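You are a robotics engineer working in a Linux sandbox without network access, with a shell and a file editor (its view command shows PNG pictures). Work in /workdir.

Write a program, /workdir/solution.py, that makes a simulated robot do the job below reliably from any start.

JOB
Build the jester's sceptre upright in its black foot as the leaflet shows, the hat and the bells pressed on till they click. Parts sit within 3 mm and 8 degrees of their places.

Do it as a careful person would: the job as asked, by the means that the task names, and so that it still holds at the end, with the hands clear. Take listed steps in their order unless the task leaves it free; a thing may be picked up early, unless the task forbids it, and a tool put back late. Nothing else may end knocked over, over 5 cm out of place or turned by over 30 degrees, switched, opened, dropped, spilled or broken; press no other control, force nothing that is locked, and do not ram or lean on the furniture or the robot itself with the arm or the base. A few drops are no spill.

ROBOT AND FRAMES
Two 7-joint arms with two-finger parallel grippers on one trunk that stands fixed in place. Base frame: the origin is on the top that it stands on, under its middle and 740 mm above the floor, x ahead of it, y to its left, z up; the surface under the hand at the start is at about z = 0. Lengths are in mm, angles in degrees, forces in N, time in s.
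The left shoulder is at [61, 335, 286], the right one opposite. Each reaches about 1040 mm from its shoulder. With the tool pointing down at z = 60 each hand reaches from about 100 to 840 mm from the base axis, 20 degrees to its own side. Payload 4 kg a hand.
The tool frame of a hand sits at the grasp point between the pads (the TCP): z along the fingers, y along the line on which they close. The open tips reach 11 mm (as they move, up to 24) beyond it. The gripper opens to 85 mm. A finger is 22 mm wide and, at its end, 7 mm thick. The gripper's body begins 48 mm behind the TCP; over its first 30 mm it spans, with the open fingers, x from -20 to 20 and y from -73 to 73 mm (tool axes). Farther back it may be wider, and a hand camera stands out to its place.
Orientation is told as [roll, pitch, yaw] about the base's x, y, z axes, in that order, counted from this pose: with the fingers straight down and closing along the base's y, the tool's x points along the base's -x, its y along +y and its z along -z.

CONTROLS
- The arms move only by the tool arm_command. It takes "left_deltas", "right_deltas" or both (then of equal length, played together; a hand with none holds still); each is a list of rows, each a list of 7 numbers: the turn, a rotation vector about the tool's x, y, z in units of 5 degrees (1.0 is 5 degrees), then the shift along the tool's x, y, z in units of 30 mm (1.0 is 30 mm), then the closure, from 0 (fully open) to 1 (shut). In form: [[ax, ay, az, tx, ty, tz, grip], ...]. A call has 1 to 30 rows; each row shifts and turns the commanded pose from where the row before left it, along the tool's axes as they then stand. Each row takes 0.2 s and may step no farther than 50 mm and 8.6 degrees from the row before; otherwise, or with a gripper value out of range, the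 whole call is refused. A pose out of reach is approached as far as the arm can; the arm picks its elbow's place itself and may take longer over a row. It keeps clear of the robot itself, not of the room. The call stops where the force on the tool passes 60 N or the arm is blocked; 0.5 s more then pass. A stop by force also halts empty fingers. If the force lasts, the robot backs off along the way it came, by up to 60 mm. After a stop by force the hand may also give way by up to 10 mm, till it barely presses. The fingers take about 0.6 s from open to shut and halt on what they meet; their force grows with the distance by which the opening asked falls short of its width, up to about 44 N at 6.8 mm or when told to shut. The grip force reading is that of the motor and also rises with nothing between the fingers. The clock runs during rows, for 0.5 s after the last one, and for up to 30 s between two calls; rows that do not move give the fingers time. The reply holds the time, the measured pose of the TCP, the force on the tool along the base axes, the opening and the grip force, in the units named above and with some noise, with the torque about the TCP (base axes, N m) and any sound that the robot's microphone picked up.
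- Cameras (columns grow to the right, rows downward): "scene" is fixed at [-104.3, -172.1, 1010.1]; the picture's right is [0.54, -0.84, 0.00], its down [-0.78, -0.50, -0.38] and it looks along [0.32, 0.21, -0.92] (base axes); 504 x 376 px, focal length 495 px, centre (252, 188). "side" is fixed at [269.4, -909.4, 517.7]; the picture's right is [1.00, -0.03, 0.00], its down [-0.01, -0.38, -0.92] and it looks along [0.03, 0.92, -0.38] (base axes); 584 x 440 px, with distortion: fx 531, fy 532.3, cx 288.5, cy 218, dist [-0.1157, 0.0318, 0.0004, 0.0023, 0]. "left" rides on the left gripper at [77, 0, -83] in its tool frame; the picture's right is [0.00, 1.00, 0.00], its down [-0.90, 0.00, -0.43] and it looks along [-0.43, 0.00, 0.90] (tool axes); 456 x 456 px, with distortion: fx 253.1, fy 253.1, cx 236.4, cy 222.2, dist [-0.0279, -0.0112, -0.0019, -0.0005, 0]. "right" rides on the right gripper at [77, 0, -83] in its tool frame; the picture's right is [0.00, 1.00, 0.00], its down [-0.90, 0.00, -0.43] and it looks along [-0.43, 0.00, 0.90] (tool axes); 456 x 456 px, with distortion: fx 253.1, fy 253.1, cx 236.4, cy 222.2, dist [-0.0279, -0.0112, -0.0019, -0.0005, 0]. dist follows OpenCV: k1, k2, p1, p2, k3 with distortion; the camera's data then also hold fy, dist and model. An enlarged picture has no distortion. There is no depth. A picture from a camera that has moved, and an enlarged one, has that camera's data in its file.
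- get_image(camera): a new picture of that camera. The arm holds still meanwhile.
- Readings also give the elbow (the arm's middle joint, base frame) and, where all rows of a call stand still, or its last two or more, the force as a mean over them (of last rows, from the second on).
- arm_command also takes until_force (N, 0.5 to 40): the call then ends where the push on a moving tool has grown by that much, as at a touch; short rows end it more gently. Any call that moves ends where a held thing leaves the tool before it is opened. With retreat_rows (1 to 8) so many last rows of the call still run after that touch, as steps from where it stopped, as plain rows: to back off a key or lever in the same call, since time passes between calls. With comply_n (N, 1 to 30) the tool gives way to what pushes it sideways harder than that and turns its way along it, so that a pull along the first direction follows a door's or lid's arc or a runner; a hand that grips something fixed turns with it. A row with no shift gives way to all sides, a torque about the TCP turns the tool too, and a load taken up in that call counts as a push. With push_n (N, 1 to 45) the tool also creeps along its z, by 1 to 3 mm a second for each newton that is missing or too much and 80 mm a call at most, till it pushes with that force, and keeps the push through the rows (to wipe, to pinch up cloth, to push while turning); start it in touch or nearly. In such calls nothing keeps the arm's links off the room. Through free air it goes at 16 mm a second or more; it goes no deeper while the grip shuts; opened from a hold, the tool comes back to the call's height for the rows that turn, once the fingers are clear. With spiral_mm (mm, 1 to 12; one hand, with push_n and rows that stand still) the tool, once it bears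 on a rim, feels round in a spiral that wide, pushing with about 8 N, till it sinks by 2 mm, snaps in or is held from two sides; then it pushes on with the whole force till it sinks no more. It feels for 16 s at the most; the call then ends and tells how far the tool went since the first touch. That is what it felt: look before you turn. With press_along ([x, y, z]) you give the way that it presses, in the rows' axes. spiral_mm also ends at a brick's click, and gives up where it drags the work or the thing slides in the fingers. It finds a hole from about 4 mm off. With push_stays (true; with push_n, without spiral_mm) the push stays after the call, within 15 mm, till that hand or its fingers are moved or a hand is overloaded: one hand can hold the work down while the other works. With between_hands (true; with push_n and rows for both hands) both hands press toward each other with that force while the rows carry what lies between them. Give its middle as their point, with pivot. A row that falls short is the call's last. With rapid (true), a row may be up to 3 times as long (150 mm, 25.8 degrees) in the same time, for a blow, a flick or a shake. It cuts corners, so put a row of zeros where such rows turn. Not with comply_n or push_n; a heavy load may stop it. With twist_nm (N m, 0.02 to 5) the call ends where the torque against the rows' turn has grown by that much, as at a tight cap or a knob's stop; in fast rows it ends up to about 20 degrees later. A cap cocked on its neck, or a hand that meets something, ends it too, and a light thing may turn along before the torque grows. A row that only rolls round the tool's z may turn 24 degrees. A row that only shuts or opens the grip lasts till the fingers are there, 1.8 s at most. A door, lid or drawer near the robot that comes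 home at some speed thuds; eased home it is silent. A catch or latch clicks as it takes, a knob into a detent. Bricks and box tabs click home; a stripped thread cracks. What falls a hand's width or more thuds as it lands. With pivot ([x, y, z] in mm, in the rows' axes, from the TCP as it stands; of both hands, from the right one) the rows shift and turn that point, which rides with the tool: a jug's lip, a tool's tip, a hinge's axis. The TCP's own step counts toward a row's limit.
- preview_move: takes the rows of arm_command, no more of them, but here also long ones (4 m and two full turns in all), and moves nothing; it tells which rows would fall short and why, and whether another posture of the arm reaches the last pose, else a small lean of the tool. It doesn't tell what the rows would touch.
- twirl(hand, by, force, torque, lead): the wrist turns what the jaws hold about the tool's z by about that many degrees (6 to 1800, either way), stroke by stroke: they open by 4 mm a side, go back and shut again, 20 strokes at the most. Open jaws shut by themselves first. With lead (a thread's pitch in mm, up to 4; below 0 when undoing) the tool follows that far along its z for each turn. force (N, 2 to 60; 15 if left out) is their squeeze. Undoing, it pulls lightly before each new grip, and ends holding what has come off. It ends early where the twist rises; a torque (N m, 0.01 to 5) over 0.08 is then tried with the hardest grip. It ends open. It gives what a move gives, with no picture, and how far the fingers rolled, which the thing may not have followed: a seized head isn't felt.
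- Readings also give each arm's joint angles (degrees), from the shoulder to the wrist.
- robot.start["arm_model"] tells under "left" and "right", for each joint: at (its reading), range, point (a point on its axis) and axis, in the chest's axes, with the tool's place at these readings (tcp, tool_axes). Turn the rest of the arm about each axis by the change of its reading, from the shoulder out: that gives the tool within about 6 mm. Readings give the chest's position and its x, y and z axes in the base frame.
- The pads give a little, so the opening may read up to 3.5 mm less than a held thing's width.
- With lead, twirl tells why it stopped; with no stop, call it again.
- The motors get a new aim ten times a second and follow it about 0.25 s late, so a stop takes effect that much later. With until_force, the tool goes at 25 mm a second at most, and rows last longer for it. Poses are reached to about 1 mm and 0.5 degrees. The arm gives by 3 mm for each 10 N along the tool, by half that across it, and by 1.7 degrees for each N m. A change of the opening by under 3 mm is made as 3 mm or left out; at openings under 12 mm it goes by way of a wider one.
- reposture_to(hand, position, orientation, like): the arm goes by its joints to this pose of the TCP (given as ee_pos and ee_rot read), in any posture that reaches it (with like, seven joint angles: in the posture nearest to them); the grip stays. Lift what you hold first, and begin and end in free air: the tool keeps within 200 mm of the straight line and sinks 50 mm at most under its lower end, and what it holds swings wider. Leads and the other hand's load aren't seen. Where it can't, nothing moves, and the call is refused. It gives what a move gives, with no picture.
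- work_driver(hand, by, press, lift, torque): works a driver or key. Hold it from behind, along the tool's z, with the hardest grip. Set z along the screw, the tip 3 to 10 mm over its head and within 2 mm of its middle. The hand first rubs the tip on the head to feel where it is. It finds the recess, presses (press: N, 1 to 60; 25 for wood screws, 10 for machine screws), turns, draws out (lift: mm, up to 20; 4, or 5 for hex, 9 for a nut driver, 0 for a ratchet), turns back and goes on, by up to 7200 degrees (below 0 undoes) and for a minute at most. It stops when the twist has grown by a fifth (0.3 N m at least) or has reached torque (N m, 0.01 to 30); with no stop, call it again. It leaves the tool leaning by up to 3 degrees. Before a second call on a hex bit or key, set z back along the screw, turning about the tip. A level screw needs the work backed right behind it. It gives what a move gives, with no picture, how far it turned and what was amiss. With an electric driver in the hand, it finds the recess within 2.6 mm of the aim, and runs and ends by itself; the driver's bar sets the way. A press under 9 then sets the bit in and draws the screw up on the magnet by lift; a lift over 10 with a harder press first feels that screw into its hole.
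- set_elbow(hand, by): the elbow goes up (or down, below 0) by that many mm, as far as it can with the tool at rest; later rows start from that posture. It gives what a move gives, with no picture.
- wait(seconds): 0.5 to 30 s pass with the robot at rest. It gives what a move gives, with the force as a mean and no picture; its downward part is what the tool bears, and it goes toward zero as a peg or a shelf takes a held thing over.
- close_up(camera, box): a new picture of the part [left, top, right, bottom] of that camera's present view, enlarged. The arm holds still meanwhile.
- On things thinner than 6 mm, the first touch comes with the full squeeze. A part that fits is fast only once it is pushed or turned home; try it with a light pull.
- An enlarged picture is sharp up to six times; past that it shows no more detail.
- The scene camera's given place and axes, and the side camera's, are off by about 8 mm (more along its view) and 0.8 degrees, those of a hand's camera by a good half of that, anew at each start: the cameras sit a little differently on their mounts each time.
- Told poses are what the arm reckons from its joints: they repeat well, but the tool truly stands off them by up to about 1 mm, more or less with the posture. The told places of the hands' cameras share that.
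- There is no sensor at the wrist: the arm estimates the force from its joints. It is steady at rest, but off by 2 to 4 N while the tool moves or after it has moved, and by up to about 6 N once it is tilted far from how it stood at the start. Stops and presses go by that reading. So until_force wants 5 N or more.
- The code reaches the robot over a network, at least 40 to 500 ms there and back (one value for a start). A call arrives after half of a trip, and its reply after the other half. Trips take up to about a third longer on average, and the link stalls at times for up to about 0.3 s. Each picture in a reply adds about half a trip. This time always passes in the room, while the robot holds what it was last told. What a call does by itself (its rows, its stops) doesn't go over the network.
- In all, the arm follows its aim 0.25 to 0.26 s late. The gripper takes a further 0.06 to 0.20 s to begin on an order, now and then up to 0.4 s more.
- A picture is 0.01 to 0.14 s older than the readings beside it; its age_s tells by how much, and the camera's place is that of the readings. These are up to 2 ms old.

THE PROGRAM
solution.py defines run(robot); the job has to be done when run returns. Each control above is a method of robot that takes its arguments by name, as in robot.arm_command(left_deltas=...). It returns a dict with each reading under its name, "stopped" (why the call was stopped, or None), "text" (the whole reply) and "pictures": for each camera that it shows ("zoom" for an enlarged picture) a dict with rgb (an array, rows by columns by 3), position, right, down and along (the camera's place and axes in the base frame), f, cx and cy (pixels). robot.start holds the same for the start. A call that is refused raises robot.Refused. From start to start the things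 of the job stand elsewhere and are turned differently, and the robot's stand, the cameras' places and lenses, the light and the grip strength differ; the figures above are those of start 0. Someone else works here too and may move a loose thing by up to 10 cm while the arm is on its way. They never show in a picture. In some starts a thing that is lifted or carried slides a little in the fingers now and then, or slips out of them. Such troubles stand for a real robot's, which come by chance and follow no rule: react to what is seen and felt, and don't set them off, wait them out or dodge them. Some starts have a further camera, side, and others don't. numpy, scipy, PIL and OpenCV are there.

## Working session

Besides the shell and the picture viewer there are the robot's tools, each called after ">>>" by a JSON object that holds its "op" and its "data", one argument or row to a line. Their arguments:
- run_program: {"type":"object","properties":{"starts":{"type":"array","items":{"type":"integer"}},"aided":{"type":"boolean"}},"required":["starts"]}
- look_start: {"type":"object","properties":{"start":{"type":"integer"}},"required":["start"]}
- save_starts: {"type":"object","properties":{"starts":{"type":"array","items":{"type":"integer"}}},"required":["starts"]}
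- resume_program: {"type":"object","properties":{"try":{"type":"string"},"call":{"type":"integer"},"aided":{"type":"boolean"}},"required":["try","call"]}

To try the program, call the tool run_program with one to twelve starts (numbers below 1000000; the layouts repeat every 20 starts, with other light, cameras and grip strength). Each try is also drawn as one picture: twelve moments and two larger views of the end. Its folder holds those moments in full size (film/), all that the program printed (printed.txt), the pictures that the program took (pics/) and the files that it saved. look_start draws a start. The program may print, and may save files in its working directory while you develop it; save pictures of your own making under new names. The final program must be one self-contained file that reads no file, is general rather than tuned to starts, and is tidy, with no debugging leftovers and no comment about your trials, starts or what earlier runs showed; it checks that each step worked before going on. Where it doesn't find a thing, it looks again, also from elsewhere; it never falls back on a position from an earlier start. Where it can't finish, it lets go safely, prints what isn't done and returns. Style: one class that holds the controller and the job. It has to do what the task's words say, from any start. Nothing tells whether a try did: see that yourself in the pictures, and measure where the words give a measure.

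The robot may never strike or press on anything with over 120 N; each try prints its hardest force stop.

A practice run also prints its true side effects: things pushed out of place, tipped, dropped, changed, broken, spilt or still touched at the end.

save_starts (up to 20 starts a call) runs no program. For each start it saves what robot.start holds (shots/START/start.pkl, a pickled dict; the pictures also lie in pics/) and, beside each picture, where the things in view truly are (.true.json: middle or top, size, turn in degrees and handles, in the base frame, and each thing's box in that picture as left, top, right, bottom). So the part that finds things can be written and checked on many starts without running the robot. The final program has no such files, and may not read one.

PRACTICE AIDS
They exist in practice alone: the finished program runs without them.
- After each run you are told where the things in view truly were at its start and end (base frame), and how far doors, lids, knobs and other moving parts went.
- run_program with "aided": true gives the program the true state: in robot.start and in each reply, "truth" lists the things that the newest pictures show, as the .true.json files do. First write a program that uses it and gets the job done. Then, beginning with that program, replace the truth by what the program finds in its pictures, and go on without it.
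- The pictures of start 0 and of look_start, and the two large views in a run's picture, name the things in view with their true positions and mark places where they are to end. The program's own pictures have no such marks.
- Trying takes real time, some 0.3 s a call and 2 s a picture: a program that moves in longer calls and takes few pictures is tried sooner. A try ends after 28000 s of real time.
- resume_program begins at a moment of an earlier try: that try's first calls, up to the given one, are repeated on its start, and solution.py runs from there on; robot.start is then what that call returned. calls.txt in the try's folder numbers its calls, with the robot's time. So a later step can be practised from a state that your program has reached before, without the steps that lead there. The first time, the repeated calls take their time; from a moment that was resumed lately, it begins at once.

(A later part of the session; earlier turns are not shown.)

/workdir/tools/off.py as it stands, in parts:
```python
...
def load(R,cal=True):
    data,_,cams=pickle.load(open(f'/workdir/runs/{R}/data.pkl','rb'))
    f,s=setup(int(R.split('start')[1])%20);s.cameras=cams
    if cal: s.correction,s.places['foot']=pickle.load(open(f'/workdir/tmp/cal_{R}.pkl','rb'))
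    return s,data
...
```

>>> {"op": "run_program", "data": {
  "starts": [160,161,162,163,164,165,166,167,168,169,170,171],
  "aided": false
}}

```text
start 160: the program ran to its end; ended at 938 s after 536 calls; force stops 0; side effects: none; picture: runs/041_start160/film.png
truly, at the start (base frame, mm): striped stick middle [318.0, -235.0, 117.0], turned -90.0 degrees; green bead middle [196.0, 65.0, 19.0], turned 165.0 degrees; yellow bead middle [160.0, 186.0, 19.0], turned -79.0 degrees; red bead middle [194.0, 142.0, 19.0], turned 164.0 degrees; large lilac ruff middle [308.0, 90.0, 23.0], turned -90.0 degrees; small pink ruff middle [298.0, 180.0, 23.0], turned -90.0 degrees; jester head middle [292.0, 8.0, 30.0], turned 12.0 degrees; jester hat middle [329.0, -134.0, 23.0], turned -26.0 degrees; gold bell middle [241.0, -200.0, 19.0], turned 63.0 degrees; gold bell middle [278.0, -46.0, 19.0], turned 77.0 degrees; gold bell middle [170.0, -134.0, 19.0], turned 135.0 degrees; sceptre leaflet middle [510.0, -103.0, 133.0], turned -93.0 degrees; teal painting t-shirt middle [470.0, -514.0, 36.0], its own corners (two of the hem, then the upper outer ends) [[549.0, -510.0, 5.0], [477.0, -518.0, 5.0], [421.0, -416.0, 5.0], [525.0, -591.0, 5.0]], the middle of its top edge [386.0, -491.0, 9.0], 20% lying open; shirt basket middle [473.0, -505.0, 45.0], turned 90.0 degrees; sceptre work board middle [243.0, -20.0, 18.0], turned -90.0 degrees; iron foot middle [198.0, -20.0, 26.0], turned -90.0 degrees
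truly, at the end (base frame, mm): striped stick middle [198.0, -20.0, 123.0], turned -90.0 degrees; green bead middle [198.0, -19.0, 119.0], turned 162.0 degrees; yellow bead middle [198.0, -19.0, 134.0], turned -83.0 degrees; red bead middle [198.0, -19.0, 150.0], turned 154.0 degrees; large lilac ruff middle [198.0, -19.0, 162.0], turned -88.0 degrees; small pink ruff middle [198.0, -19.0, 169.0], turned -90.0 degrees; jester head middle [198.0, -19.0, 191.0], turned -90.0 degrees; jester hat middle [198.0, -20.0, 237.0], turned -90.0 degrees; gold bell middle [198.0, -20.0, 264.0], turned 63.0 degrees; gold bell middle [199.0, -60.0, 259.0], turned 17.0 degrees; gold bell middle [198.0, 20.0, 259.0], turned 120.0 degrees; folded teal t-shirt middle [213.0, -555.0, 31.0], turned -89.0 degrees; folded teal t-shirt middle [223.0, -551.0, 10.0], turned -91.0 degrees; red tape gun middle [87.0, -786.0, 29.0], turned 10.0 degrees; teal painting t-shirt middle [470.0, -514.0, 36.0], its own corners (two of the hem, then the upper outer ends) [[549.0, -510.0, 5.0], [477.0, -518.0, 5.0], [421.0, -416.0, 5.0], [525.0, -591.0, 5.0]], the middle of its top edge [386.0, -491.0, 9.0], 20% lying open; shirt basket middle [473.0, -505.0, 45.0], turned 90.0 degrees
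The sceptre is built.

start 161: the program ran to its end; ended at 777 s after 517 calls; force stops 0; side effects: none; picture: runs/041_start161/film.png
truly, at the start (base frame, mm): striped stick middle [418.0, -285.0, 117.0], turned -90.0 degrees; green bead middle [260.0, 15.0, 19.0], turned -145.0 degrees; yellow bead middle [298.0, 128.0, 19.0], turned 81.0 degrees; red bead middle [341.0, 67.0, 19.0], turned -90.0 degrees; large lilac ruff middle [408.0, 40.0, 23.0], turned -90.0 degrees; small pink ruff middle [398.0, 130.0, 23.0], turned -90.0 degrees; jester head middle [421.0, -58.0, 30.0], turned -143.0 degrees; jester hat middle [388.0, -185.0, 36.0], turned -90.0 degrees; gold bell middle [331.0, -207.0, 19.0], turned -13.0 degrees; gold bell middle [430.0, -152.0, 19.0], turned 110.0 degrees; gold bell middle [342.0, -253.0, 19.0], turned -60.0 degrees; sceptre leaflet middle [623.0, -76.0, 133.0], turned -92.0 degrees; teal painting t-shirt middle [570.0, -564.0, 36.0], its own corners (two of the hem, then the upper outer ends) [[649.0, -559.0, 5.0], [577.0, -568.0, 5.0], [521.0, -466.0, 5.0], [625.0, -641.0, 5.0]], the middle of its top edge [486.0, -541.0, 9.0], 20% lying open; shirt basket middle [573.0, -555.0, 45.0], turned 90.0 degrees; folded teal t-shirt middle [313.0, -605.0, 31.0], turned -89.0 degrees; folded teal t-shirt middle [323.0, -601.0, 10.0], turned -91.0 degrees
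truly, at the end (base frame, mm): striped stick middle [298.0, -70.0, 123.0], turned -90.0 degrees; green bead middle [298.0, -69.0, 119.0], turned -139.0 degrees; yellow bead middle [298.0, -69.0, 134.0], turned 81.0 degrees; red bead middle [298.0, -70.0, 150.0], turned -96.0 degrees; large lilac ruff middle [298.0, -69.0, 162.0], turned -91.0 degrees; small pink ruff middle [298.0, -69.0, 169.0], turned -90.0 degrees; jester head middle [298.0, -69.0, 191.0], turned -90.0 degrees; jester hat middle [298.0, -70.0, 237.0], turned -90.0 degrees; gold bell middle [298.0, -70.0, 264.0], turned -14.0 degrees; gold bell middle [298.0, -110.0, 259.0], turned 139.0 degrees; gold bell middle [298.0, -30.0, 259.0], turned -60.0 degrees; folded teal t-shirt middle [313.0, -605.0, 31.0], turned -89.0 degrees; folded teal t-shirt middle [323.0, -601.0, 10.0], turned -91.0 degrees; red tape gun middle [187.0, -836.0, 29.0], turned 10.0 degrees; teal painting t-shirt middle [570.0, -564.0, 36.0], its own corners (two of the hem, then the upper outer ends) [[649.0, -559.0, 5.0], [577.0, -568.0, 5.0], [521.0, -466.0, 5.0], [625.0, -641.0, 5.0]], the middle of its top edge [486.0, -541.0, 9.0], 20% lying open
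The sceptre is built.

start 162: the program ran to its end; ended at 973 s after 662 calls; force stops 0; side effects: none; picture: runs/041_start162/film.png
truly, at the start (base frame, mm): striped stick middle [418.0, -235.0, 117.0], turned -90.0 degrees; green bead middle [332.0, 165.0, 19.0], turned 49.0 degrees; yellow bead middle [284.0, 84.0, 19.0], turned -127.0 degrees; red bead middle [277.0, 177.0, 19.0], turned -67.0 degrees; large lilac ruff middle [408.0, 90.0, 23.0], turned -90.0 degrees; small pink ruff middle [398.0, 180.0, 23.0], turned -90.0 degrees; jester head middle [422.0, -31.0, 30.0], turned 175.0 degrees; jester hat middle [388.0, -135.0, 36.0], turned -90.0 degrees; gold bell middle [346.0, -118.0, 19.0], turned -133.0 degrees; gold bell middle [271.0, -203.0, 19.0], turned 160.0 degrees; gold bell middle [360.0, -216.0, 19.0], turned 24.0 degrees; sceptre leaflet middle [610.0, -49.0, 133.0], turned -86.0 degrees; sceptre work board middle [343.0, -20.0, 18.0], turned -90.0 degrees; iron foot middle [298.0, -20.0, 26.0], turned -90.0 degrees; teal painting t-shirt middle [570.0, -514.0, 36.0], its own corners (two of the hem, then the upper outer ends) [[649.0, -509.0, 5.0], [577.0, -518.0, 5.0], [521.0, -416.0, 5.0], [625.0, -591.0, 5.0]], the middle of its top edge [486.0, -491.0, 9.0], 20% lying open; shirt basket middle [573.0, -505.0, 45.0], turned 90.0 degrees
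truly, at the end (base frame, mm): striped stick middle [298.0, -20.0, 123.0], turned -90.0 degrees; green bead middle [298.0, -20.0, 119.0], turned 51.0 degrees; yellow bead middle [297.0, -20.0, 134.0], turned -123.0 degrees; red bead middle [297.0, -20.0, 150.0], turned -70.0 degrees; large lilac ruff middle [298.0, -20.0, 162.0], turned -89.0 degrees; small pink ruff middle [297.0, -20.0, 169.0], turned -89.0 degrees; jester head middle [298.0, -20.0, 191.0], turned -88.0 degrees; jester hat middle [298.0, -20.0, 237.0], turned -89.0 degrees; gold bell middle [346.0, -118.0, 19.0], turned -133.0 degrees; gold bell middle [298.0, -20.0, 264.0], turned 161.0 degrees; gold bell middle [262.0, -709.0, 7.0], turned -142.0 degrees; folded teal t-shirt middle [313.0, -555.0, 31.0], turned -89.0 degrees; folded teal t-shirt middle [323.0, -551.0, 10.0], turned -91.0 degrees; red tape gun middle [187.0, -786.0, 29.0], turned 10.0 degrees
Trouble: the right hand was stopped (stopped in row 14 (right hand): the held thing left the tool; the commanded pose is now the measured one)
Trouble: not found: bell 2
Trouble: not found: bell 2
Trouble: not found: bell 2
Trouble: not found: bell 2
Trouble: not found: bell 2
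Not done: bell 2, bell 3

start 163: the program ran to its end; ended at 479 s after 377 calls; force stops 0; side effects: js hat is still touched; picture: runs/041_start163/film.png
truly, at the start (base frame, mm): striped stick middle [418.0, -185.0, 117.0], turned -90.0 degrees; green bead middle [340.0, 113.0, 19.0], turned 179.0 degrees; yellow bead middle [262.0, 138.0, 19.0], turned -103.0 degrees; red bead middle [341.0, 167.0, 19.0], turned -90.0 degrees; large lilac ruff middle [408.0, 140.0, 23.0], turned -90.0 degrees; small pink ruff middle [398.0, 230.0, 23.0], turned -90.0 degrees; jester head middle [402.0, -9.0, 30.0], turned -30.0 degrees; jester hat middle [258.0, -170.0, 23.0], turned 172.0 degrees; gold bell middle [377.0, -74.0, 19.0], turned 124.0 degrees; gold bell middle [417.0, -140.0, 19.0], turned -165.0 degrees; gold bell middle [340.0, -180.0, 19.0], turned 97.0 degrees; sceptre leaflet middle [606.0, -14.0, 133.0], turned -86.0 degrees; sceptre work board middle [343.0, 30.0, 18.0], turned -90.0 degrees; iron foot middle [298.0, 30.0, 26.0], turned -90.0 degrees; teal painting t-shirt middle [570.0, -464.0, 36.0], its own corners (two of the hem, then the upper outer ends) [[649.0, -460.0, 5.0], [577.0, -468.0, 5.0], [521.0, -366.0, 5.0], [625.0, -541.0, 5.0]], the middle of its top edge [486.0, -441.0, 9.0], 20% lying open; shirt basket middle [573.0, -455.0, 45.0], turned 90.0 degrees
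truly, at the end (base frame, mm): striped stick middle [298.0, 30.0, 123.0], turned -90.0 degrees; green bead middle [298.0, 30.0, 119.0], turned -174.0 degrees; yellow bead middle [298.0, 30.0, 134.0], turned -109.0 degrees; red bead middle [298.0, 30.0, 150.0], turned -84.0 degrees; large lilac ruff middle [298.0, 30.0, 162.0], turned -89.0 degrees; small pink ruff middle [298.0, 30.0, 169.0], turned -90.0 degrees; jester head middle [298.0, 30.0, 191.0], turned -91.0 degrees; jester hat middle [254.0, 625.0, 340.0], turned -65.0 degrees; gold bell middle [377.0, -74.0, 19.0], turned 124.0 degrees; gold bell middle [417.0, -140.0, 19.0], turned -165.0 degrees; gold bell middle [340.0, -180.0, 19.0], turned 97.0 degrees; red tape gun middle [187.0, -736.0, 29.0], turned 10.0 degrees; folded teal t-shirt middle [313.0, -505.0, 31.0], turned -89.0 degrees; folded teal t-shirt middle [323.0, -501.0, 10.0], turned -91.0 degrees; brown carton left top flap middle [278.0, -910.0, 8.0], turned to 0.0 degrees (shut 90.0, open 0.0)
truly, parts that move: brown carton left top flap turns from 90 (shut) to 0 (open) degrees: 0 at the start, 0 to 0 on the way, 0 at the end
Trouble: it found no way there; nothing moved
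Trouble: it found no way there; nothing moved
Trouble: it found no way there; nothing moved
Trouble: it found no way there; nothing moved
Trouble: it found no way there; nothing moved
Trouble: it found no way there; nothing moved
Trouble: it found no way there; nothing moved
Trouble: it found no way there; nothing moved
Trouble: it found no way there; nothing moved
Trouble: it found no way there; nothing moved
Trouble: it found no way there; nothing moved
Trouble: it found no way there; nothing moved
Not done: hat, bell 1, bell 2, bell 3, clearing the hands

start 164: the program ran to its end; ended at 739 s after 538 calls; force stops 0; side effects: none; picture: runs/041_start164/film.png
truly, at the start (base frame, mm): striped stick middle [318.0, -235.0, 117.0], turned -90.0 degrees; green bead middle [177.0, 105.0, 19.0], turned -168.0 degrees; yellow bead middle [163.0, 184.0, 19.0], turned 144.0 degrees; red bead middle [241.0, 117.0, 19.0], turned -90.0 degrees; large lilac ruff middle [308.0, 90.0, 23.0], turned -90.0 degrees; small pink ruff middle [298.0, 180.0, 23.0], turned -90.0 degrees; jester head middle [308.0, -20.0, 30.0], turned -90.0 degrees; jester hat middle [313.0, -158.0, 23.0], turned -41.0 degrees; gold bell middle [227.0, -136.0, 19.0], turned -54.0 degrees; gold bell middle [198.0, -175.0, 19.0], turned -90.0 degrees; gold bell middle [177.0, -140.0, 19.0], turned 24.0 degrees; sceptre leaflet middle [520.0, -63.0, 133.0], turned -89.0 degrees; sceptre work board middle [243.0, -20.0, 18.0], turned -90.0 degrees; teal painting t-shirt middle [470.0, -514.0, 36.0], its own corners (two of the hem, then the upper outer ends) [[549.0, -510.0, 5.0], [477.0, -518.0, 5.0], [421.0, -416.0, 5.0], [525.0, -591.0, 5.0]], the middle of its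 top edge [386.0, -491.0, 9.0], 20% lying open; shirt basket middle [473.0, -505.0, 45.0], turned 90.0 degrees; iron foot middle [198.0, -20.0, 26.0], turned -90.0 degrees
truly, at the end (base frame, mm): striped stick middle [198.0, -20.0, 123.0], turned -90.0 degrees; green bead middle [198.0, -20.0, 119.0], turned -167.0 degrees; yellow bead middle [198.0, -20.0, 134.0], turned 149.0 degrees; red bead middle [197.0, -20.0, 150.0], turned -97.0 degrees; large lilac ruff middle [197.0, -20.0, 162.0], turned -91.0 degrees; small pink ruff middle [198.0, -20.0, 169.0], turned -91.0 degrees; jester head middle [198.0, -20.0, 191.0], turned -91.0 degrees; jester hat middle [198.0, -20.0, 236.0], turned -90.0 degrees; gold bell middle [198.0, 20.0, 258.0], turned -38.0 degrees; gold bell middle [197.0, -60.0, 258.0], turned -135.0 degrees; gold bell middle [198.0, -20.0, 263.0], turned 23.0 degrees; folded teal t-shirt middle [213.0, -555.0, 31.0], turned -89.0 degrees; folded teal t-shirt middle [223.0, -551.0, 10.0], turned -91.0 degrees; red tape gun middle [87.0, -786.0, 29.0], turned 10.0 degrees; teal painting t-shirt middle [470.0, -514.0, 36.0], its own corners (two of the hem, then the upper outer ends) [[549.0, -510.0, 5.0], [477.0, -518.0, 5.0], [421.0, -416.0, 5.0], [525.0, -591.0, 5.0]], the middle of its top edge [386.0, -491.0, 9.0], 20% lying open; shirt basket middle [473.0, -505.0, 45.0], turned 90.0 degrees
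The sceptre is built.

start 165: the program ran to its end; ended at 941 s after 548 calls; force stops 0; side effects: none; picture: runs/041_start165/film.png
truly, at the start (base frame, mm): striped stick middle [418.0, -335.0, 117.0], turned -90.0 degrees; green bead middle [356.0, -322.0, 19.0], turned 20.0 degrees; yellow bead middle [269.0, 84.0, 19.0], turned -46.0 degrees; red bead middle [309.0, 34.0, 19.0], turned 115.0 degrees; large lilac ruff middle [408.0, -10.0, 23.0], turned -90.0 degrees; small pink ruff middle [398.0, 80.0, 23.0], turned -90.0 degrees; jester head middle [431.0, -127.0, 30.0], turned 59.0 degrees; jester hat middle [388.0, -235.0, 36.0], turned -90.0 degrees; gold bell middle [269.0, -226.0, 19.0], turned -112.0 degrees; gold bell middle [429.0, -199.0, 19.0], turned 8.0 degrees; gold bell middle [267.0, -29.0, 19.0], turned -162.0 degrees; sceptre leaflet middle [609.0, -167.0, 133.0], turned -87.0 degrees; sceptre work board middle [343.0, -120.0, 18.0], turned -90.0 degrees; iron foot middle [298.0, -120.0, 26.0], turned -90.0 degrees; teal painting t-shirt middle [570.0, -614.0, 36.0], its own corners (two of the hem, then the upper outer ends) [[649.0, -609.0, 5.0], [577.0, -618.0, 5.0], [521.0, -516.0, 5.0], [625.0, -691.0, 5.0]], the middle of its top edge [486.0, -591.0, 9.0], 20% lying open; shirt basket middle [573.0, -605.0, 45.0], turned 90.0 degrees
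truly, at the end (base frame, mm): striped stick middle [298.0, -120.0, 123.0], turned -90.0 degrees; green bead middle [297.0, -119.0, 119.0], turned 27.0 degrees; yellow bead middle [297.0, -119.0, 134.0], turned -31.0 degrees; red bead middle [298.0, -120.0, 150.0], turned 112.0 degrees; large lilac ruff middle [298.0, -119.0, 162.0], turned -90.0 degrees; small pink ruff middle [298.0, -120.0, 169.0], turned -90.0 degrees; jester head middle [298.0, -119.0, 191.0], turned -89.0 degrees; jester hat middle [298.0, -120.0, 236.0], turned -90.0 degrees; gold bell middle [298.0, -80.0, 258.0], turned -53.0 degrees; gold bell middle [298.0, -120.0, 263.0], turned 9.0 degrees; gold bell middle [298.0, -160.0, 258.0], turned -132.0 degrees; folded teal t-shirt middle [313.0, -655.0, 31.0], turned -89.0 degrees; folded teal t-shirt middle [323.0, -651.0, 10.0], turned -91.0 degrees; red tape gun middle [187.0, -886.0, 29.0], turned 10.0 degrees; teal painting t-shirt middle [570.0, -614.0, 36.0], its own corners (two of the hem, then the upper outer ends) [[649.0, -609.0, 5.0], [577.0, -618.0, 5.0], [521.0, -516.0, 5.0], [625.0, -691.0, 5.0]], the middle of its top edge [486.0, -591.0, 9.0], 20% lying open; shirt basket middle [573.0, -605.0, 45.0], turned 90.0 degrees
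The sceptre is built.

start 166: the program ran to its end; ended at 1117 s after 746 calls; force stops 0; side effects: none; picture: runs/041_start166/film.png
truly, at the start (base frame, mm): striped stick middle [368.0, -185.0, 117.0], turned -90.0 degrees; green bead middle [203.0, 123.0, 19.0], turned 22.0 degrees; yellow bead middle [224.0, 176.0, 19.0], turned -176.0 degrees; red bead middle [265.0, -58.0, 19.0], turned 166.0 degrees; large lilac ruff middle [358.0, 140.0, 23.0], turned -90.0 degrees; small pink ruff middle [348.0, 230.0, 23.0], turned -90.0 degrees; jester head middle [348.0, 3.0, 30.0], turned 88.0 degrees; jester hat middle [338.0, -85.0, 36.0], turned -90.0 degrees; gold bell middle [219.0, -109.0, 19.0], turned 38.0 degrees; gold bell middle [293.0, -139.0, 19.0], turned 178.0 degrees; gold bell middle [209.0, -149.0, 19.0], turned 95.0 degrees; sceptre leaflet middle [549.0, -6.0, 133.0], turned -87.0 degrees; teal painting t-shirt middle [520.0, -464.0, 36.0], its own corners (two of the hem, then the upper outer ends) [[599.0, -460.0, 5.0], [527.0, -468.0, 5.0], [471.0, -366.0, 5.0], [575.0, -541.0, 5.0]], the middle of its top edge [436.0, -441.0, 9.0], 20% lying open; shirt basket middle [523.0, -455.0, 45.0], turned 90.0 degrees; sceptre work board middle [293.0, 30.0, 18.0], turned -90.0 degrees; iron foot middle [248.0, 30.0, 26.0], turned -90.0 degrees
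truly, at the end (base frame, mm): striped stick middle [248.0, 30.0, 123.0], turned -89.0 degrees; green bead middle [248.0, 31.0, 119.0], turned 31.0 degrees; yellow bead middle [248.0, 30.0, 134.0], turned -167.0 degrees; red bead middle [249.0, 31.0, 150.0], turned 172.0 degrees; large lilac ruff middle [248.0, 30.0, 162.0], turned -89.0 degrees; small pink ruff middle [248.0, 30.0, 169.0], turned -90.0 degrees; jester head middle [248.0, 31.0, 191.0], turned -88.0 degrees; jester hat middle [248.0, 30.0, 236.0], turned -89.0 degrees; gold bell middle [248.0, 30.0, 263.0], turned -27.0 degrees; gold bell middle [249.0, -10.0, 258.0], turned 178.0 degrees; gold bell middle [248.0, 70.0, 258.0], turned 79.0 degrees; folded teal t-shirt middle [263.0, -505.0, 31.0], turned -89.0 degrees; red tape gun middle [137.0, -736.0, 29.0], turned 10.0 degrees; folded teal t-shirt middle [273.0, -501.0, 10.0], turned -91.0 degrees; teal painting t-shirt middle [520.0, -464.0, 36.0], its own corners (two of the hem, then the upper outer ends) [[599.0, -460.0, 5.0], [527.0, -468.0, 5.0], [471.0, -366.0, 5.0], [575.0, -541.0, 5.0]], the middle of its top edge [436.0, -441.0, 9.0], 20% lying open; brown carton left top flap middle [228.0, -910.0, 8.0], turned to 0.0 degrees (shut 90.0, open 0.0)
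truly, parts that move: brown carton left top flap turns from 90 (shut) to 0 (open) degrees: 0 at the start, 0 to 0 on the way, 0 at the end
Trouble: the bell 1 sits askew in the fingers
The sceptre is built.

start 167: the program ran to its end; ended at 767 s after 529 calls; force stops 0; side effects: none; picture: runs/041_start167/film.png
truly, at the start (base frame, mm): striped stick middle [318.0, -235.0, 117.0], turned -90.0 degrees; green bead middle [199.0, 99.0, 19.0], turned -100.0 degrees; yellow bead middle [193.0, 167.0, 19.0], turned 135.0 degrees; red bead middle [250.0, 77.0, 19.0], turned 104.0 degrees; large lilac ruff middle [308.0, 90.0, 23.0], turned -90.0 degrees; small pink ruff middle [298.0, 180.0, 23.0], turned -90.0 degrees; jester head middle [308.0, -20.0, 30.0], turned -90.0 degrees; jester hat middle [326.0, -147.0, 23.0], turned -11.0 degrees; gold bell middle [203.0, -169.0, 19.0], turned 88.0 degrees; gold bell middle [238.0, -156.0, 19.0], turned 70.0 degrees; gold bell middle [157.0, -121.0, 19.0], turned -148.0 degrees; sceptre leaflet middle [512.0, -68.0, 133.0], turned -91.0 degrees; teal painting t-shirt middle [470.0, -514.0, 36.0], its own corners (two of the hem, then the upper outer ends) [[549.0, -510.0, 5.0], [477.0, -518.0, 5.0], [421.0, -416.0, 5.0], [525.0, -591.0, 5.0]], the middle of its top edge [386.0, -491.0, 9.0], 20% lying open; sceptre work board middle [243.0, -20.0, 18.0], turned -90.0 degrees; shirt basket middle [473.0, -505.0, 45.0], turned 90.0 degrees; iron foot middle [198.0, -20.0, 26.0], turned -90.0 degrees
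truly, at the end (base frame, mm): striped stick middle [198.0, -20.0, 123.0], turned -90.0 degrees; green bead middle [198.0, -19.0, 119.0], turned -104.0 degrees; yellow bead middle [198.0, -20.0, 134.0], turned 135.0 degrees; red bead middle [198.0, -20.0, 150.0], turned 106.0 degrees; large lilac ruff middle [198.0, -20.0, 162.0], turned -90.0 degrees; small pink ruff middle [198.0, -20.0, 169.0], turned -89.0 degrees; jester head middle [198.0, -20.0, 191.0], turned -90.0 degrees; jester hat middle [198.0, -20.0, 237.0], turned -89.0 degrees; gold bell middle [198.0, -20.0, 264.0], turned 88.0 degrees; gold bell middle [197.0, 20.0, 259.0], turned 40.0 degrees; gold bell middle [198.0, -60.0, 259.0], turned -148.0 degrees; folded teal t-shirt middle [213.0, -555.0, 31.0], turned -89.0 degrees; folded teal t-shirt middle [223.0, -551.0, 10.0], turned -91.0 degrees; red tape gun middle [87.0, -786.0, 29.0], turned 10.0 degrees; teal painting t-shirt middle [470.0, -514.0, 36.0], its own corners (two of the hem, then the upper outer ends) [[549.0, -510.0, 5.0], [477.0, -518.0, 5.0], [421.0, -416.0, 5.0], [525.0, -591.0, 5.0]], the middle of its top edge [386.0, -491.0, 9.0], 20% lying open; shirt basket middle [473.0, -505.0, 45.0], turned 90.0 degrees
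The sceptre is built.

start 168: the program ran to its end; ended at 798 s after 507 calls; force stops 0; side effects: none; picture: runs/041_start168/film.png
truly, at the start (base frame, mm): striped stick middle [368.0, -185.0, 117.0], turned -90.0 degrees; green bead middle [223.0, 156.0, 19.0], turned 31.0 degrees; yellow bead middle [302.0, 109.0, 19.0], turned 79.0 degrees; red bead middle [291.0, 167.0, 19.0], turned -90.0 degrees; large lilac ruff middle [358.0, 140.0, 23.0], turned -90.0 degrees; small pink ruff middle [348.0, 230.0, 23.0], turned -90.0 degrees; jester head middle [358.0, 30.0, 30.0], turned -90.0 degrees; jester hat middle [338.0, -85.0, 36.0], turned -90.0 degrees; gold bell middle [296.0, -138.0, 19.0], turned -21.0 degrees; gold bell middle [280.0, -177.0, 19.0], turned -9.0 degrees; gold bell middle [208.0, -126.0, 19.0], turned -178.0 degrees; sceptre leaflet middle [559.0, 61.0, 133.0], turned -94.0 degrees; sceptre work board middle [293.0, 30.0, 18.0], turned -90.0 degrees; iron foot middle [248.0, 30.0, 26.0], turned -90.0 degrees; teal painting t-shirt middle [520.0, -464.0, 36.0], its own corners (two of the hem, then the upper outer ends) [[599.0, -460.0, 5.0], [527.0, -468.0, 5.0], [471.0, -366.0, 5.0], [575.0, -541.0, 5.0]], the middle of its top edge [436.0, -441.0, 9.0], 20% lying open; shirt basket middle [523.0, -455.0, 45.0], turned 90.0 degrees
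truly, at the end (base frame, mm): striped stick middle [248.0, 30.0, 123.0], turned -90.0 degrees; green bead middle [248.0, 30.0, 119.0], turned 42.0 degrees; yellow bead middle [248.0, 31.0, 134.0], turned 77.0 degrees; red bead middle [248.0, 31.0, 150.0], turned -94.0 degrees; large lilac ruff middle [248.0, 31.0, 162.0], turned -90.0 degrees; small pink ruff middle [248.0, 31.0, 169.0], turned -90.0 degrees; jester head middle [248.0, 31.0, 191.0], turned -91.0 degrees; jester hat middle [248.0, 30.0, 236.0], turned -90.0 degrees; gold bell middle [248.0, 30.0, 263.0], turned -21.0 degrees; gold bell middle [248.0, -10.0, 258.0], turned -69.0 degrees; gold bell middle [248.0, 70.0, 258.0], turned 152.0 degrees; folded teal t-shirt middle [263.0, -505.0, 31.0], turned -89.0 degrees; red tape gun middle [137.0, -736.0, 29.0], turned 10.0 degrees; folded teal t-shirt middle [273.0, -501.0, 10.0], turned -91.0 degrees; teal painting t-shirt middle [520.0, -464.0, 36.0], its own corners (two of the hem, then the upper outer ends) [[599.0, -460.0, 5.0], [527.0, -468.0, 5.0], [471.0, -366.0, 5.0], [575.0, -541.0, 5.0]], the middle of its top edge [436.0, -441.0, 9.0], 20% lying open; brown carton left top flap middle [228.0, -910.0, 8.0], turned to 0.0 degrees (shut 90.0, open 0.0)
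truly, parts that move: brown carton left top flap turns from 90 (shut) to 0 (open) degrees: 0 at the start, 0 to 0 on the way, 0 at the end
The sceptre is built.

start 169: the program ran to its end; ended at 935 s after 621 calls; force stops 0; side effects: none; picture: runs/041_start169/film.png
truly, at the start (base frame, mm): striped stick middle [418.0, -285.0, 117.0], turned -90.0 degrees; green bead middle [351.0, 12.0, 19.0], turned 173.0 degrees; yellow bead middle [294.0, -172.0, 19.0], turned -177.0 degrees; red bead middle [271.0, -234.0, 19.0], turned -155.0 degrees; large lilac ruff middle [408.0, 40.0, 23.0], turned -90.0 degrees; small pink ruff middle [398.0, 130.0, 23.0], turned -90.0 degrees; jester head middle [394.0, -45.0, 30.0], turned -166.0 degrees; jester hat middle [415.0, -220.0, 23.0], turned -16.0 degrees; gold bell middle [365.0, -144.0, 19.0], turned -9.0 degrees; gold bell middle [337.0, -218.0, 19.0], turned -18.0 degrees; gold bell middle [298.0, -275.0, 19.0], turned -90.0 degrees; sceptre leaflet middle [621.0, -63.0, 133.0], turned -86.0 degrees; teal painting t-shirt middle [570.0, -564.0, 36.0], its own corners (two of the hem, then the upper outer ends) [[649.0, -559.0, 5.0], [577.0, -568.0, 5.0], [521.0, -466.0, 5.0], [625.0, -641.0, 5.0]], the middle of its top edge [486.0, -541.0, 9.0], 20% lying open; shirt basket middle [573.0, -555.0, 45.0], turned 90.0 degrees; folded teal t-shirt middle [313.0, -605.0, 31.0], turned -89.0 degrees; folded teal t-shirt middle [323.0, -601.0, 10.0], turned -91.0 degrees
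truly, at the end (base frame, mm): striped stick middle [298.0, -70.0, 123.0], turned -90.0 degrees; green bead middle [298.0, -70.0, 119.0], turned -177.0 degrees; yellow bead middle [299.0, -69.0, 134.0], turned -174.0 degrees; red bead middle [299.0, -70.0, 150.0], turned -152.0 degrees; large lilac ruff middle [298.0, -70.0, 162.0], turned -90.0 degrees; small pink ruff middle [298.0, -70.0, 169.0], turned -90.0 degrees; jester head middle [298.0, -70.0, 191.0], turned -90.0 degrees; jester hat middle [298.0, -70.0, 236.0], turned -90.0 degrees; gold bell middle [298.0, -110.0, 258.0], turned -38.0 degrees; gold bell middle [298.0, -30.0, 258.0], turned -17.0 degrees; gold bell middle [298.0, -70.0, 263.0], turned -90.0 degrees; folded teal t-shirt middle [313.0, -605.0, 31.0], turned -89.0 degrees; folded teal t-shirt middle [323.0, -601.0, 10.0], turned -91.0 degrees; red tape gun middle [187.0, -836.0, 29.0], turned 10.0 degrees; teal painting t-shirt middle [570.0, -564.0, 36.0], its own corners (two of the hem, then the upper outer ends) [[649.0, -559.0, 5.0], [577.0, -568.0, 5.0], [521.0, -466.0, 5.0], [625.0, -641.0, 5.0]], the middle of its top edge [486.0, -541.0, 9.0], 20% lying open
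Trouble: the yellow bead slipped out of the fingers
Trouble: the fingers missed the yellow bead
The sceptre is built.

start 170: the program ran to its end; ended at 830 s after 547 calls; force stops 0; side effects: none; picture: runs/041_start170/film.png
truly, at the start (base frame, mm): striped stick middle [318.0, -335.0, 117.0], turned -90.0 degrees; green bead middle [188.0, -15.0, 19.0], turned -90.0 degrees; yellow bead middle [210.0, 47.0, 19.0], turned -90.0 degrees; red bead middle [303.0, -69.0, 19.0], turned 3.0 degrees; large lilac ruff middle [308.0, -10.0, 23.0], turned -90.0 degrees; small pink ruff middle [298.0, 80.0, 23.0], turned -90.0 degrees; jester head middle [174.0, -231.0, 30.0], turned 39.0 degrees; jester hat middle [324.0, -227.0, 23.0], turned -120.0 degrees; gold bell middle [227.0, -44.0, 19.0], turned -56.0 degrees; gold bell middle [247.0, -318.0, 19.0], turned 70.0 degrees; gold bell middle [198.0, -325.0, 19.0], turned -90.0 degrees; sceptre leaflet middle [523.0, -192.0, 133.0], turned -87.0 degrees; teal painting t-shirt middle [470.0, -614.0, 36.0], its own corners (two of the hem, then the upper outer ends) [[549.0, -610.0, 5.0], [477.0, -618.0, 5.0], [421.0, -516.0, 5.0], [525.0, -691.0, 5.0]], the middle of its top edge [386.0, -591.0, 9.0], 20% lying open; shirt basket middle [473.0, -605.0, 45.0], turned 90.0 degrees; folded teal t-shirt middle [213.0, -655.0, 31.0], turned -89.0 degrees; sceptre work board middle [243.0, -120.0, 18.0], turned -90.0 degrees
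truly, at the end (base frame, mm): striped stick middle [198.0, -120.0, 123.0], turned -90.0 degrees; green bead middle [199.0, -120.0, 119.0], turned -80.0 degrees; yellow bead middle [198.0, -120.0, 134.0], turned -96.0 degrees; red bead middle [198.0, -120.0, 150.0], turned 7.0 degrees; large lilac ruff middle [198.0, -120.0, 162.0], turned -89.0 degrees; small pink ruff middle [198.0, -120.0, 169.0], turned -90.0 degrees; jester head middle [198.0, -120.0, 191.0], turned -88.0 degrees; jester hat middle [198.0, -120.0, 236.0], turned -90.0 degrees; gold bell middle [198.0, -160.0, 258.0], turned -42.0 degrees; gold bell middle [198.0, -80.0, 258.0], turned 86.0 degrees; gold bell middle [198.0, -120.0, 263.0], turned -70.0 degrees; folded teal t-shirt middle [213.0, -655.0, 31.0], turned -89.0 degrees; folded teal t-shirt middle [223.0, -651.0, 10.0], turned -91.0 degrees; teal painting t-shirt middle [470.0, -614.0, 36.0], its own corners (two of the hem, then the upper outer ends) [[549.0, -610.0, 5.0], [477.0, -618.0, 5.0], [421.0, -516.0, 5.0], [525.0, -691.0, 5.0]], the middle of its top edge [386.0, -591.0, 9.0], 20% lying open; shirt basket middle [473.0, -605.0, 45.0], turned 90.0 degrees; red tape gun middle [87.0, -886.0, 29.0], turned 10.0 degrees
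The sceptre is built.

start 171: the program ran to its end; ended at 705 s after 522 calls; force stops 0; side effects: none; picture: runs/041_start171/film.png
truly, at the start (base frame, mm): striped stick middle [368.0, -285.0, 117.0], turned -90.0 degrees; green bead middle [259.0, 117.0, 19.0], turned 14.0 degrees; yellow bead middle [210.0, 83.0, 19.0], turned -88.0 degrees; red bead middle [291.0, 67.0, 19.0], turned -90.0 degrees; large lilac ruff middle [358.0, 40.0, 23.0], turned -90.0 degrees; small pink ruff middle [348.0, 130.0, 23.0], turned -90.0 degrees; jester head middle [359.0, -38.0, 30.0], turned 52.0 degrees; jester hat middle [338.0, -185.0, 36.0], turned -90.0 degrees; gold bell middle [281.0, -215.0, 19.0], turned -118.0 degrees; gold bell middle [221.0, -210.0, 19.0], turned -59.0 degrees; gold bell middle [262.0, -149.0, 19.0], turned -28.0 degrees; sceptre leaflet middle [566.0, -158.0, 133.0], turned -87.0 degrees; teal painting t-shirt middle [520.0, -564.0, 36.0], its own corners (two of the hem, then the upper outer ends) [[599.0, -560.0, 5.0], [527.0, -568.0, 5.0], [471.0, -466.0, 5.0], [575.0, -641.0, 5.0]], the middle of its top edge [436.0, -541.0, 9.0], 20% lying open; shirt basket middle [523.0, -555.0, 45.0], turned 90.0 degrees; sceptre work board middle [293.0, -70.0, 18.0], turned -90.0 degrees; folded teal t-shirt middle [263.0, -605.0, 31.0], turned -89.0 degrees
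truly, at the end (base frame, mm): striped stick middle [248.0, -70.0, 123.0], turned -90.0 degrees; green bead middle [248.0, -70.0, 119.0], turned 24.0 degrees; yellow bead middle [248.0, -70.0, 134.0], turned -78.0 degrees; red bead middle [248.0, -70.0, 150.0], turned -87.0 degrees; large lilac ruff middle [248.0, -69.0, 162.0], turned -92.0 degrees; small pink ruff middle [248.0, -70.0, 169.0], turned -90.0 degrees; jester head middle [248.0, -70.0, 191.0], turned -90.0 degrees; jester hat middle [248.0, -70.0, 237.0], turned -90.0 degrees; gold bell middle [248.0, -70.0, 264.0], turned -118.0 degrees; gold bell middle [248.0, -30.0, 259.0], turned 1.0 degrees; gold bell middle [248.0, -110.0, 259.0], turned 138.0 degrees; folded teal t-shirt middle [263.0, -605.0, 31.0], turned -89.0 degrees; folded teal t-shirt middle [273.0, -601.0, 10.0], turned -91.0 degrees; red tape gun middle [137.0, -836.0, 29.0], turned 10.0 degrees; teal painting t-shirt middle [520.0, -564.0, 36.0], its own corners (two of the hem, then the upper outer ends) [[599.0, -560.0, 5.0], [527.0, -568.0, 5.0], [471.0, -466.0, 5.0], [575.0, -641.0, 5.0]], the middle of its top edge [436.0, -541.0, 9.0], 20% lying open; shirt basket middle [523.0, -555.0, 45.0], turned 90.0 degrees
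The sceptre is built.
```

View /workdir/runs/041_start163/film.png

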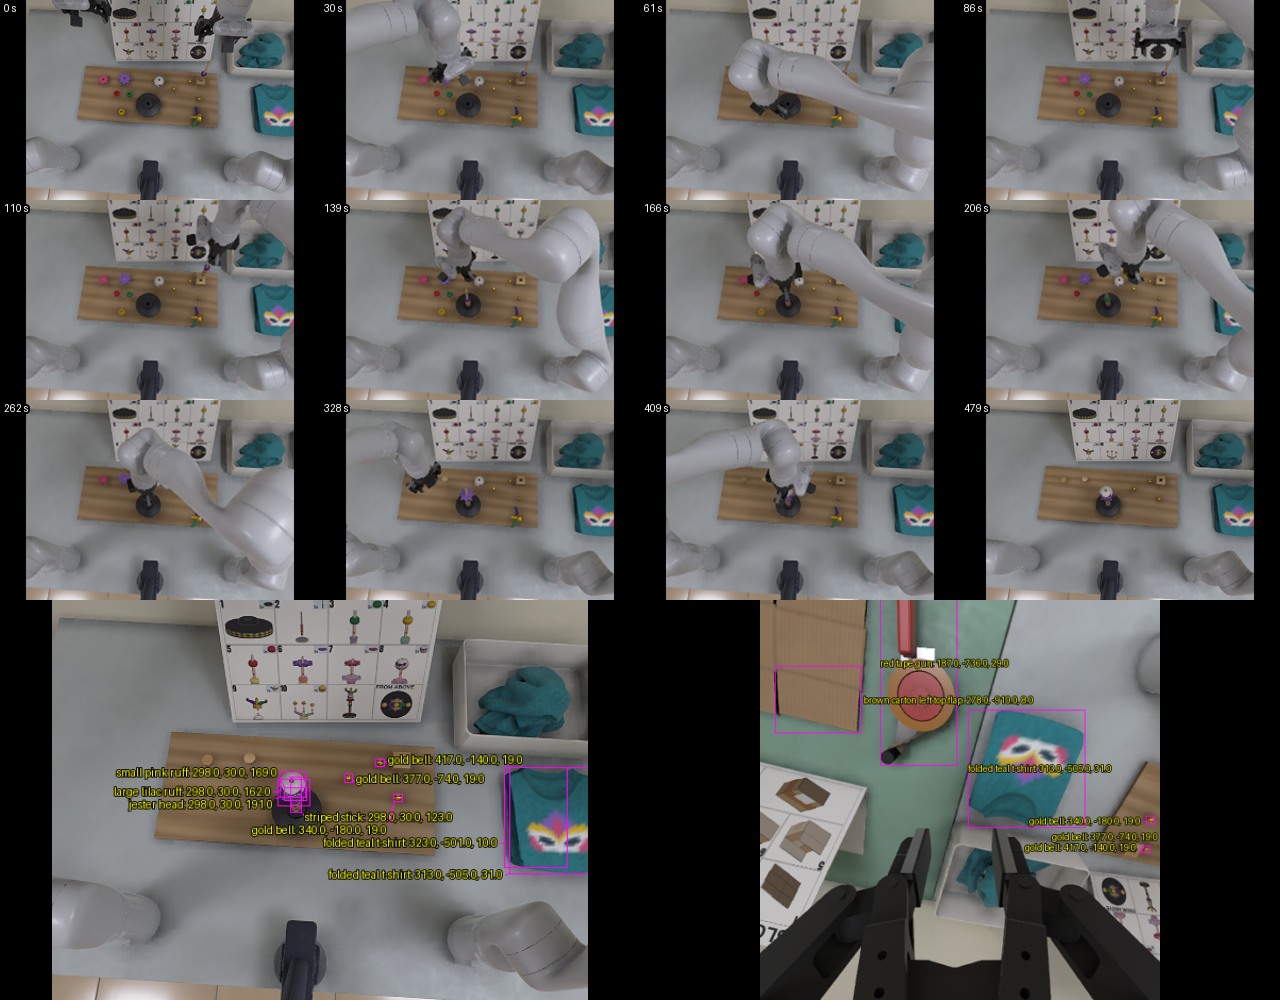

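View /workdir/runs/041_start162/film.png

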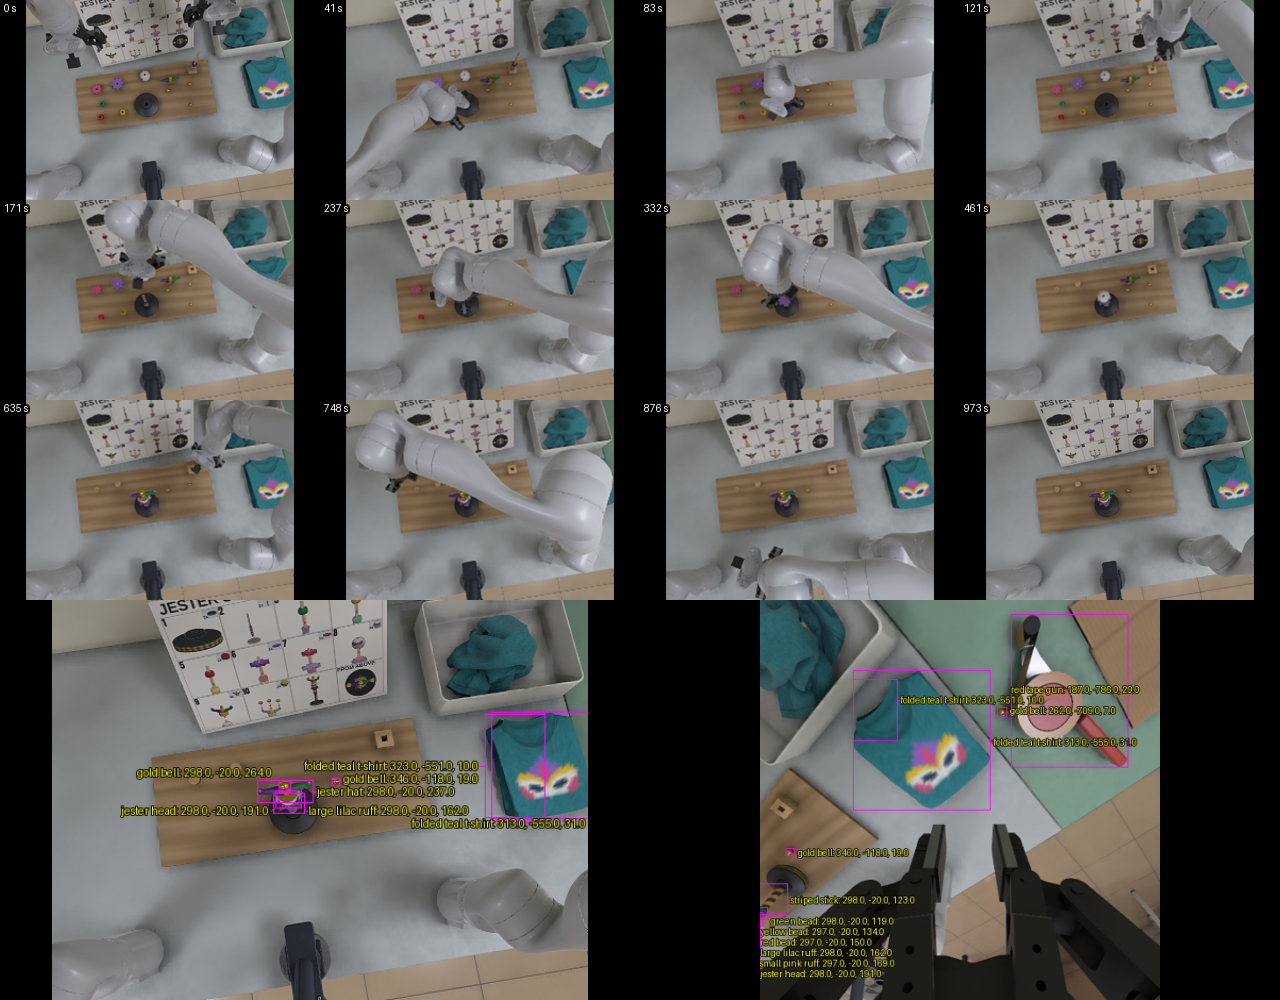

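```bash
cd /workdir; tail -75 runs/041_start163/calls.txt | cut -c1-100 | paste - - - ; ls runs/041_start163/pics | tail -6; ls runs/041_start162/pics | wc -l; grep -n "wait" runs/041_start162/calls.txt
```

```text
291 392.4 s close_up	292 392.6 s preview_move	293 394.1 s arm_command
294 394.2 s close_up	295 395.6 s arm_command	296 395.7 s close_up
297 396.8 s arm_command	298 397.7 s arm_command	299 398.7 s arm_command
300 399.7 s arm_command	301 400.6 s arm_command	302 401.6 s arm_command
303 402.6 s arm_command	304 407.1 s arm_command	305 407.2 s close_up
306 408.6 s arm_command	307 411.2 s arm_command	308 411.4 s preview_move
309 413.0 s arm_command	310 413.0 s close_up	311 414.6 s arm_command
312 414.8 s preview_move	313 417.4 s arm_command	314 417.4 s get_image
315 417.6 s close_up	316 419.6 s preview_move	317 421.6 s arm_command
318 425.6 s set_elbow	319 425.6 s close_up	320 429.0 s arm_command
321 430.0 s arm_command	322 431.0 s arm_command	323 431.9 s arm_command
324 432.9 s arm_command	325 433.9 s arm_command	326 434.8 s arm_command
327 436.2 s arm_command	328 438.8 s arm_command	329 438.9 s close_up
330 442.6 s preview_move	331 449.4 s arm_command	332 451.4 s arm_command
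333 453.0 s wait	334 453.1 s preview_move	335 453.9 s arm_command
336 455.5 s wait	337 455.7 s preview_move	338 456.4 s arm_command
339 458.1 s wait	340 458.2 s preview_move	341 458.9 s arm_command
342 460.6 s wait	343 460.7 s preview_move	344 461.5 s arm_command
345 463.1 s wait	346 463.2 s preview_move	347 464.0 s arm_command
348 465.6 s wait	349 465.8 s preview_move	350 466.5 s arm_command
351 468.2 s wait	352 468.3 s preview_move	353 469.0 s arm_command
354 470.7 s wait	355 470.8 s preview_move	356 471.6 s arm_command
357 473.2 s wait	358 473.3 s preview_move	359 474.1 s arm_command
360 475.7 s wait	361 475.8 s preview_move	362 476.6 s arm_command
363 478.2 s wait	364 478.4 s preview_move	365 479.1 s arm_command
354_zoom.json
354_zoom.png
358_zoom.json
358_zoom.png
369_zoom.json
369_zoom.png
342
431:431 652.8 s wait
```

```bash
cd /workdir && sed -n 405,434p runs/041_start162/calls.txt | paste - - - ; python3 - <<'E'
import json,glob
for R,lo,hi in (('041_start162',405,436),('041_start163',310,380)):
    for f in sorted(glob.glob(f'runs/{R}/pics/*.json')):
        n=int(f.split('/')[-1].split('_')[0])
        d=json.load(open(f))
        if R.endswith('162') and not 440<n<500: continue
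        if R.endswith('163') and n<340: continue
        print(R,f.split('/')[-1],{k:(([round(x,2) for x in v]) if isinstance(v,list) else v) for k,v in d.items() if k in('position','along','down','time_s','camera')})
E
cat > /tmp/probe.py <<'E'
def run(robot):
    r=robot.wait(seconds=.5)
    for k in r:
        if k.endswith(('ee_pos','ee_rot','angles','elbow','gap')): print(k,r[k])
E
cp /tmp/probe.py solution.py
```

```text
405 607.9 s arm_command	406 609.6 s arm_command	407 611.5 s arm_command
408 611.7 s close_up	409 613.6 s arm_command	410 613.9 s preview_move
411 619.0 s arm_command	412 622.1 s reposture_to	413 622.4 s preview_move
414 622.6 s preview_move	415 629.3 s arm_command	416 633.5 s arm_command
417 633.6 s get_image	418 634.0 s close_up	419 634.8 s preview_move
420 636.5 s arm_command	421 636.7 s close_up	422 639.9 s arm_command
423 641.0 s arm_command	424 642.2 s arm_command	425 643.7 s arm_command
426 646.4 s arm_command	427 646.6 s close_up	428 647.0 s preview_move
429 647.2 s preview_move	430 650.9 s arm_command	431 652.8 s wait
432 654.3 s arm_command	433 654.6 s preview_move	434 656.9 s arm_command
041_start162 455_zoom.json {'position': [371.2, -0.7, 424.2], 'down': [-0.87, -0.23, 0.43], 'along': [-0.42, -0.11, -0.9]}
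041_start162 464_right.json {'position': [362.3, -217.5, 199.0], 'down': [0.64, -0.63, 0.44], 'along': [0.31, -0.31, -0.9]}
041_start162 465_zoom.json {'position': [362.4, -217.6, 199.1], 'down': [0.64, -0.63, 0.44], 'along': [0.31, -0.31, -0.9]}
041_start162 469_zoom.json {'position': [303.9, -162.2, 173.3], 'down': [0.64, -0.63, 0.44], 'along': [0.31, -0.31, -0.9]}
041_start162 475_zoom.json {'position': [304.2, -162.5, 180.3], 'down': [0.64, -0.64, 0.43], 'along': [0.31, -0.3, -0.9]}
041_start162 483_zoom.json {'position': [342.1, -163.3, 398.6], 'down': [-0.31, -0.92, 0.25], 'along': [0.1, -0.29, -0.95]}
041_start162 486_zoom.json {'position': [341.4, 117.0, 397.7], 'down': [-0.28, -0.94, 0.19], 'along': [0.02, -0.21, -0.98]}
041_start162 489_zoom.json {'position': [401.6, -23.4, 398.5], 'down': [-0.29, -0.93, 0.22], 'along': [0.07, -0.25, -0.97]}
041_start162 492_zoom.json {'position': [251.4, -223.8, 397.8], 'down': [-0.3, -0.92, 0.25], 'along': [0.1, -0.29, -0.95]}
041_start162 498_zoom.json {'position': [251.9, 176.5, 397.4], 'down': [-0.26, -0.95, 0.19], 'along': [-0.02, -0.19, -0.98]}
041_start163 343_zoom.json {'position': [278.6, -45.3, 286.6], 'down': [0.23, 0.87, 0.44], 'along': [0.11, 0.43, -0.9]}
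041_start163 349_zoom.json {'position': [300.5, 29.1, 434.3], 'down': [0.23, 0.87, 0.43], 'along': [0.11, 0.42, -0.9]}
041_start163 353_left.json {'position': [258.3, -173.0, 258.4], 'down': [0.13, 0.89, 0.44], 'along': [0.06, 0.43, -0.9]}
041_start163 354_zoom.json {'position': [258.4, -172.8, 258.6], 'down': [0.13, 0.89, 0.44], 'along': [0.06, 0.43, -0.9]}
041_start163 358_zoom.json {'position': [246.0, -163.0, 203.3], 'down': [0.15, 0.98, -0.13], 'along': [0.04, -0.14, -0.99]}
041_start163 369_zoom.json {'position': [244.9, -195.5, 217.6], 'down': [0.15, 0.98, -0.14], 'along': [0.04, -0.14, -0.99]}
```

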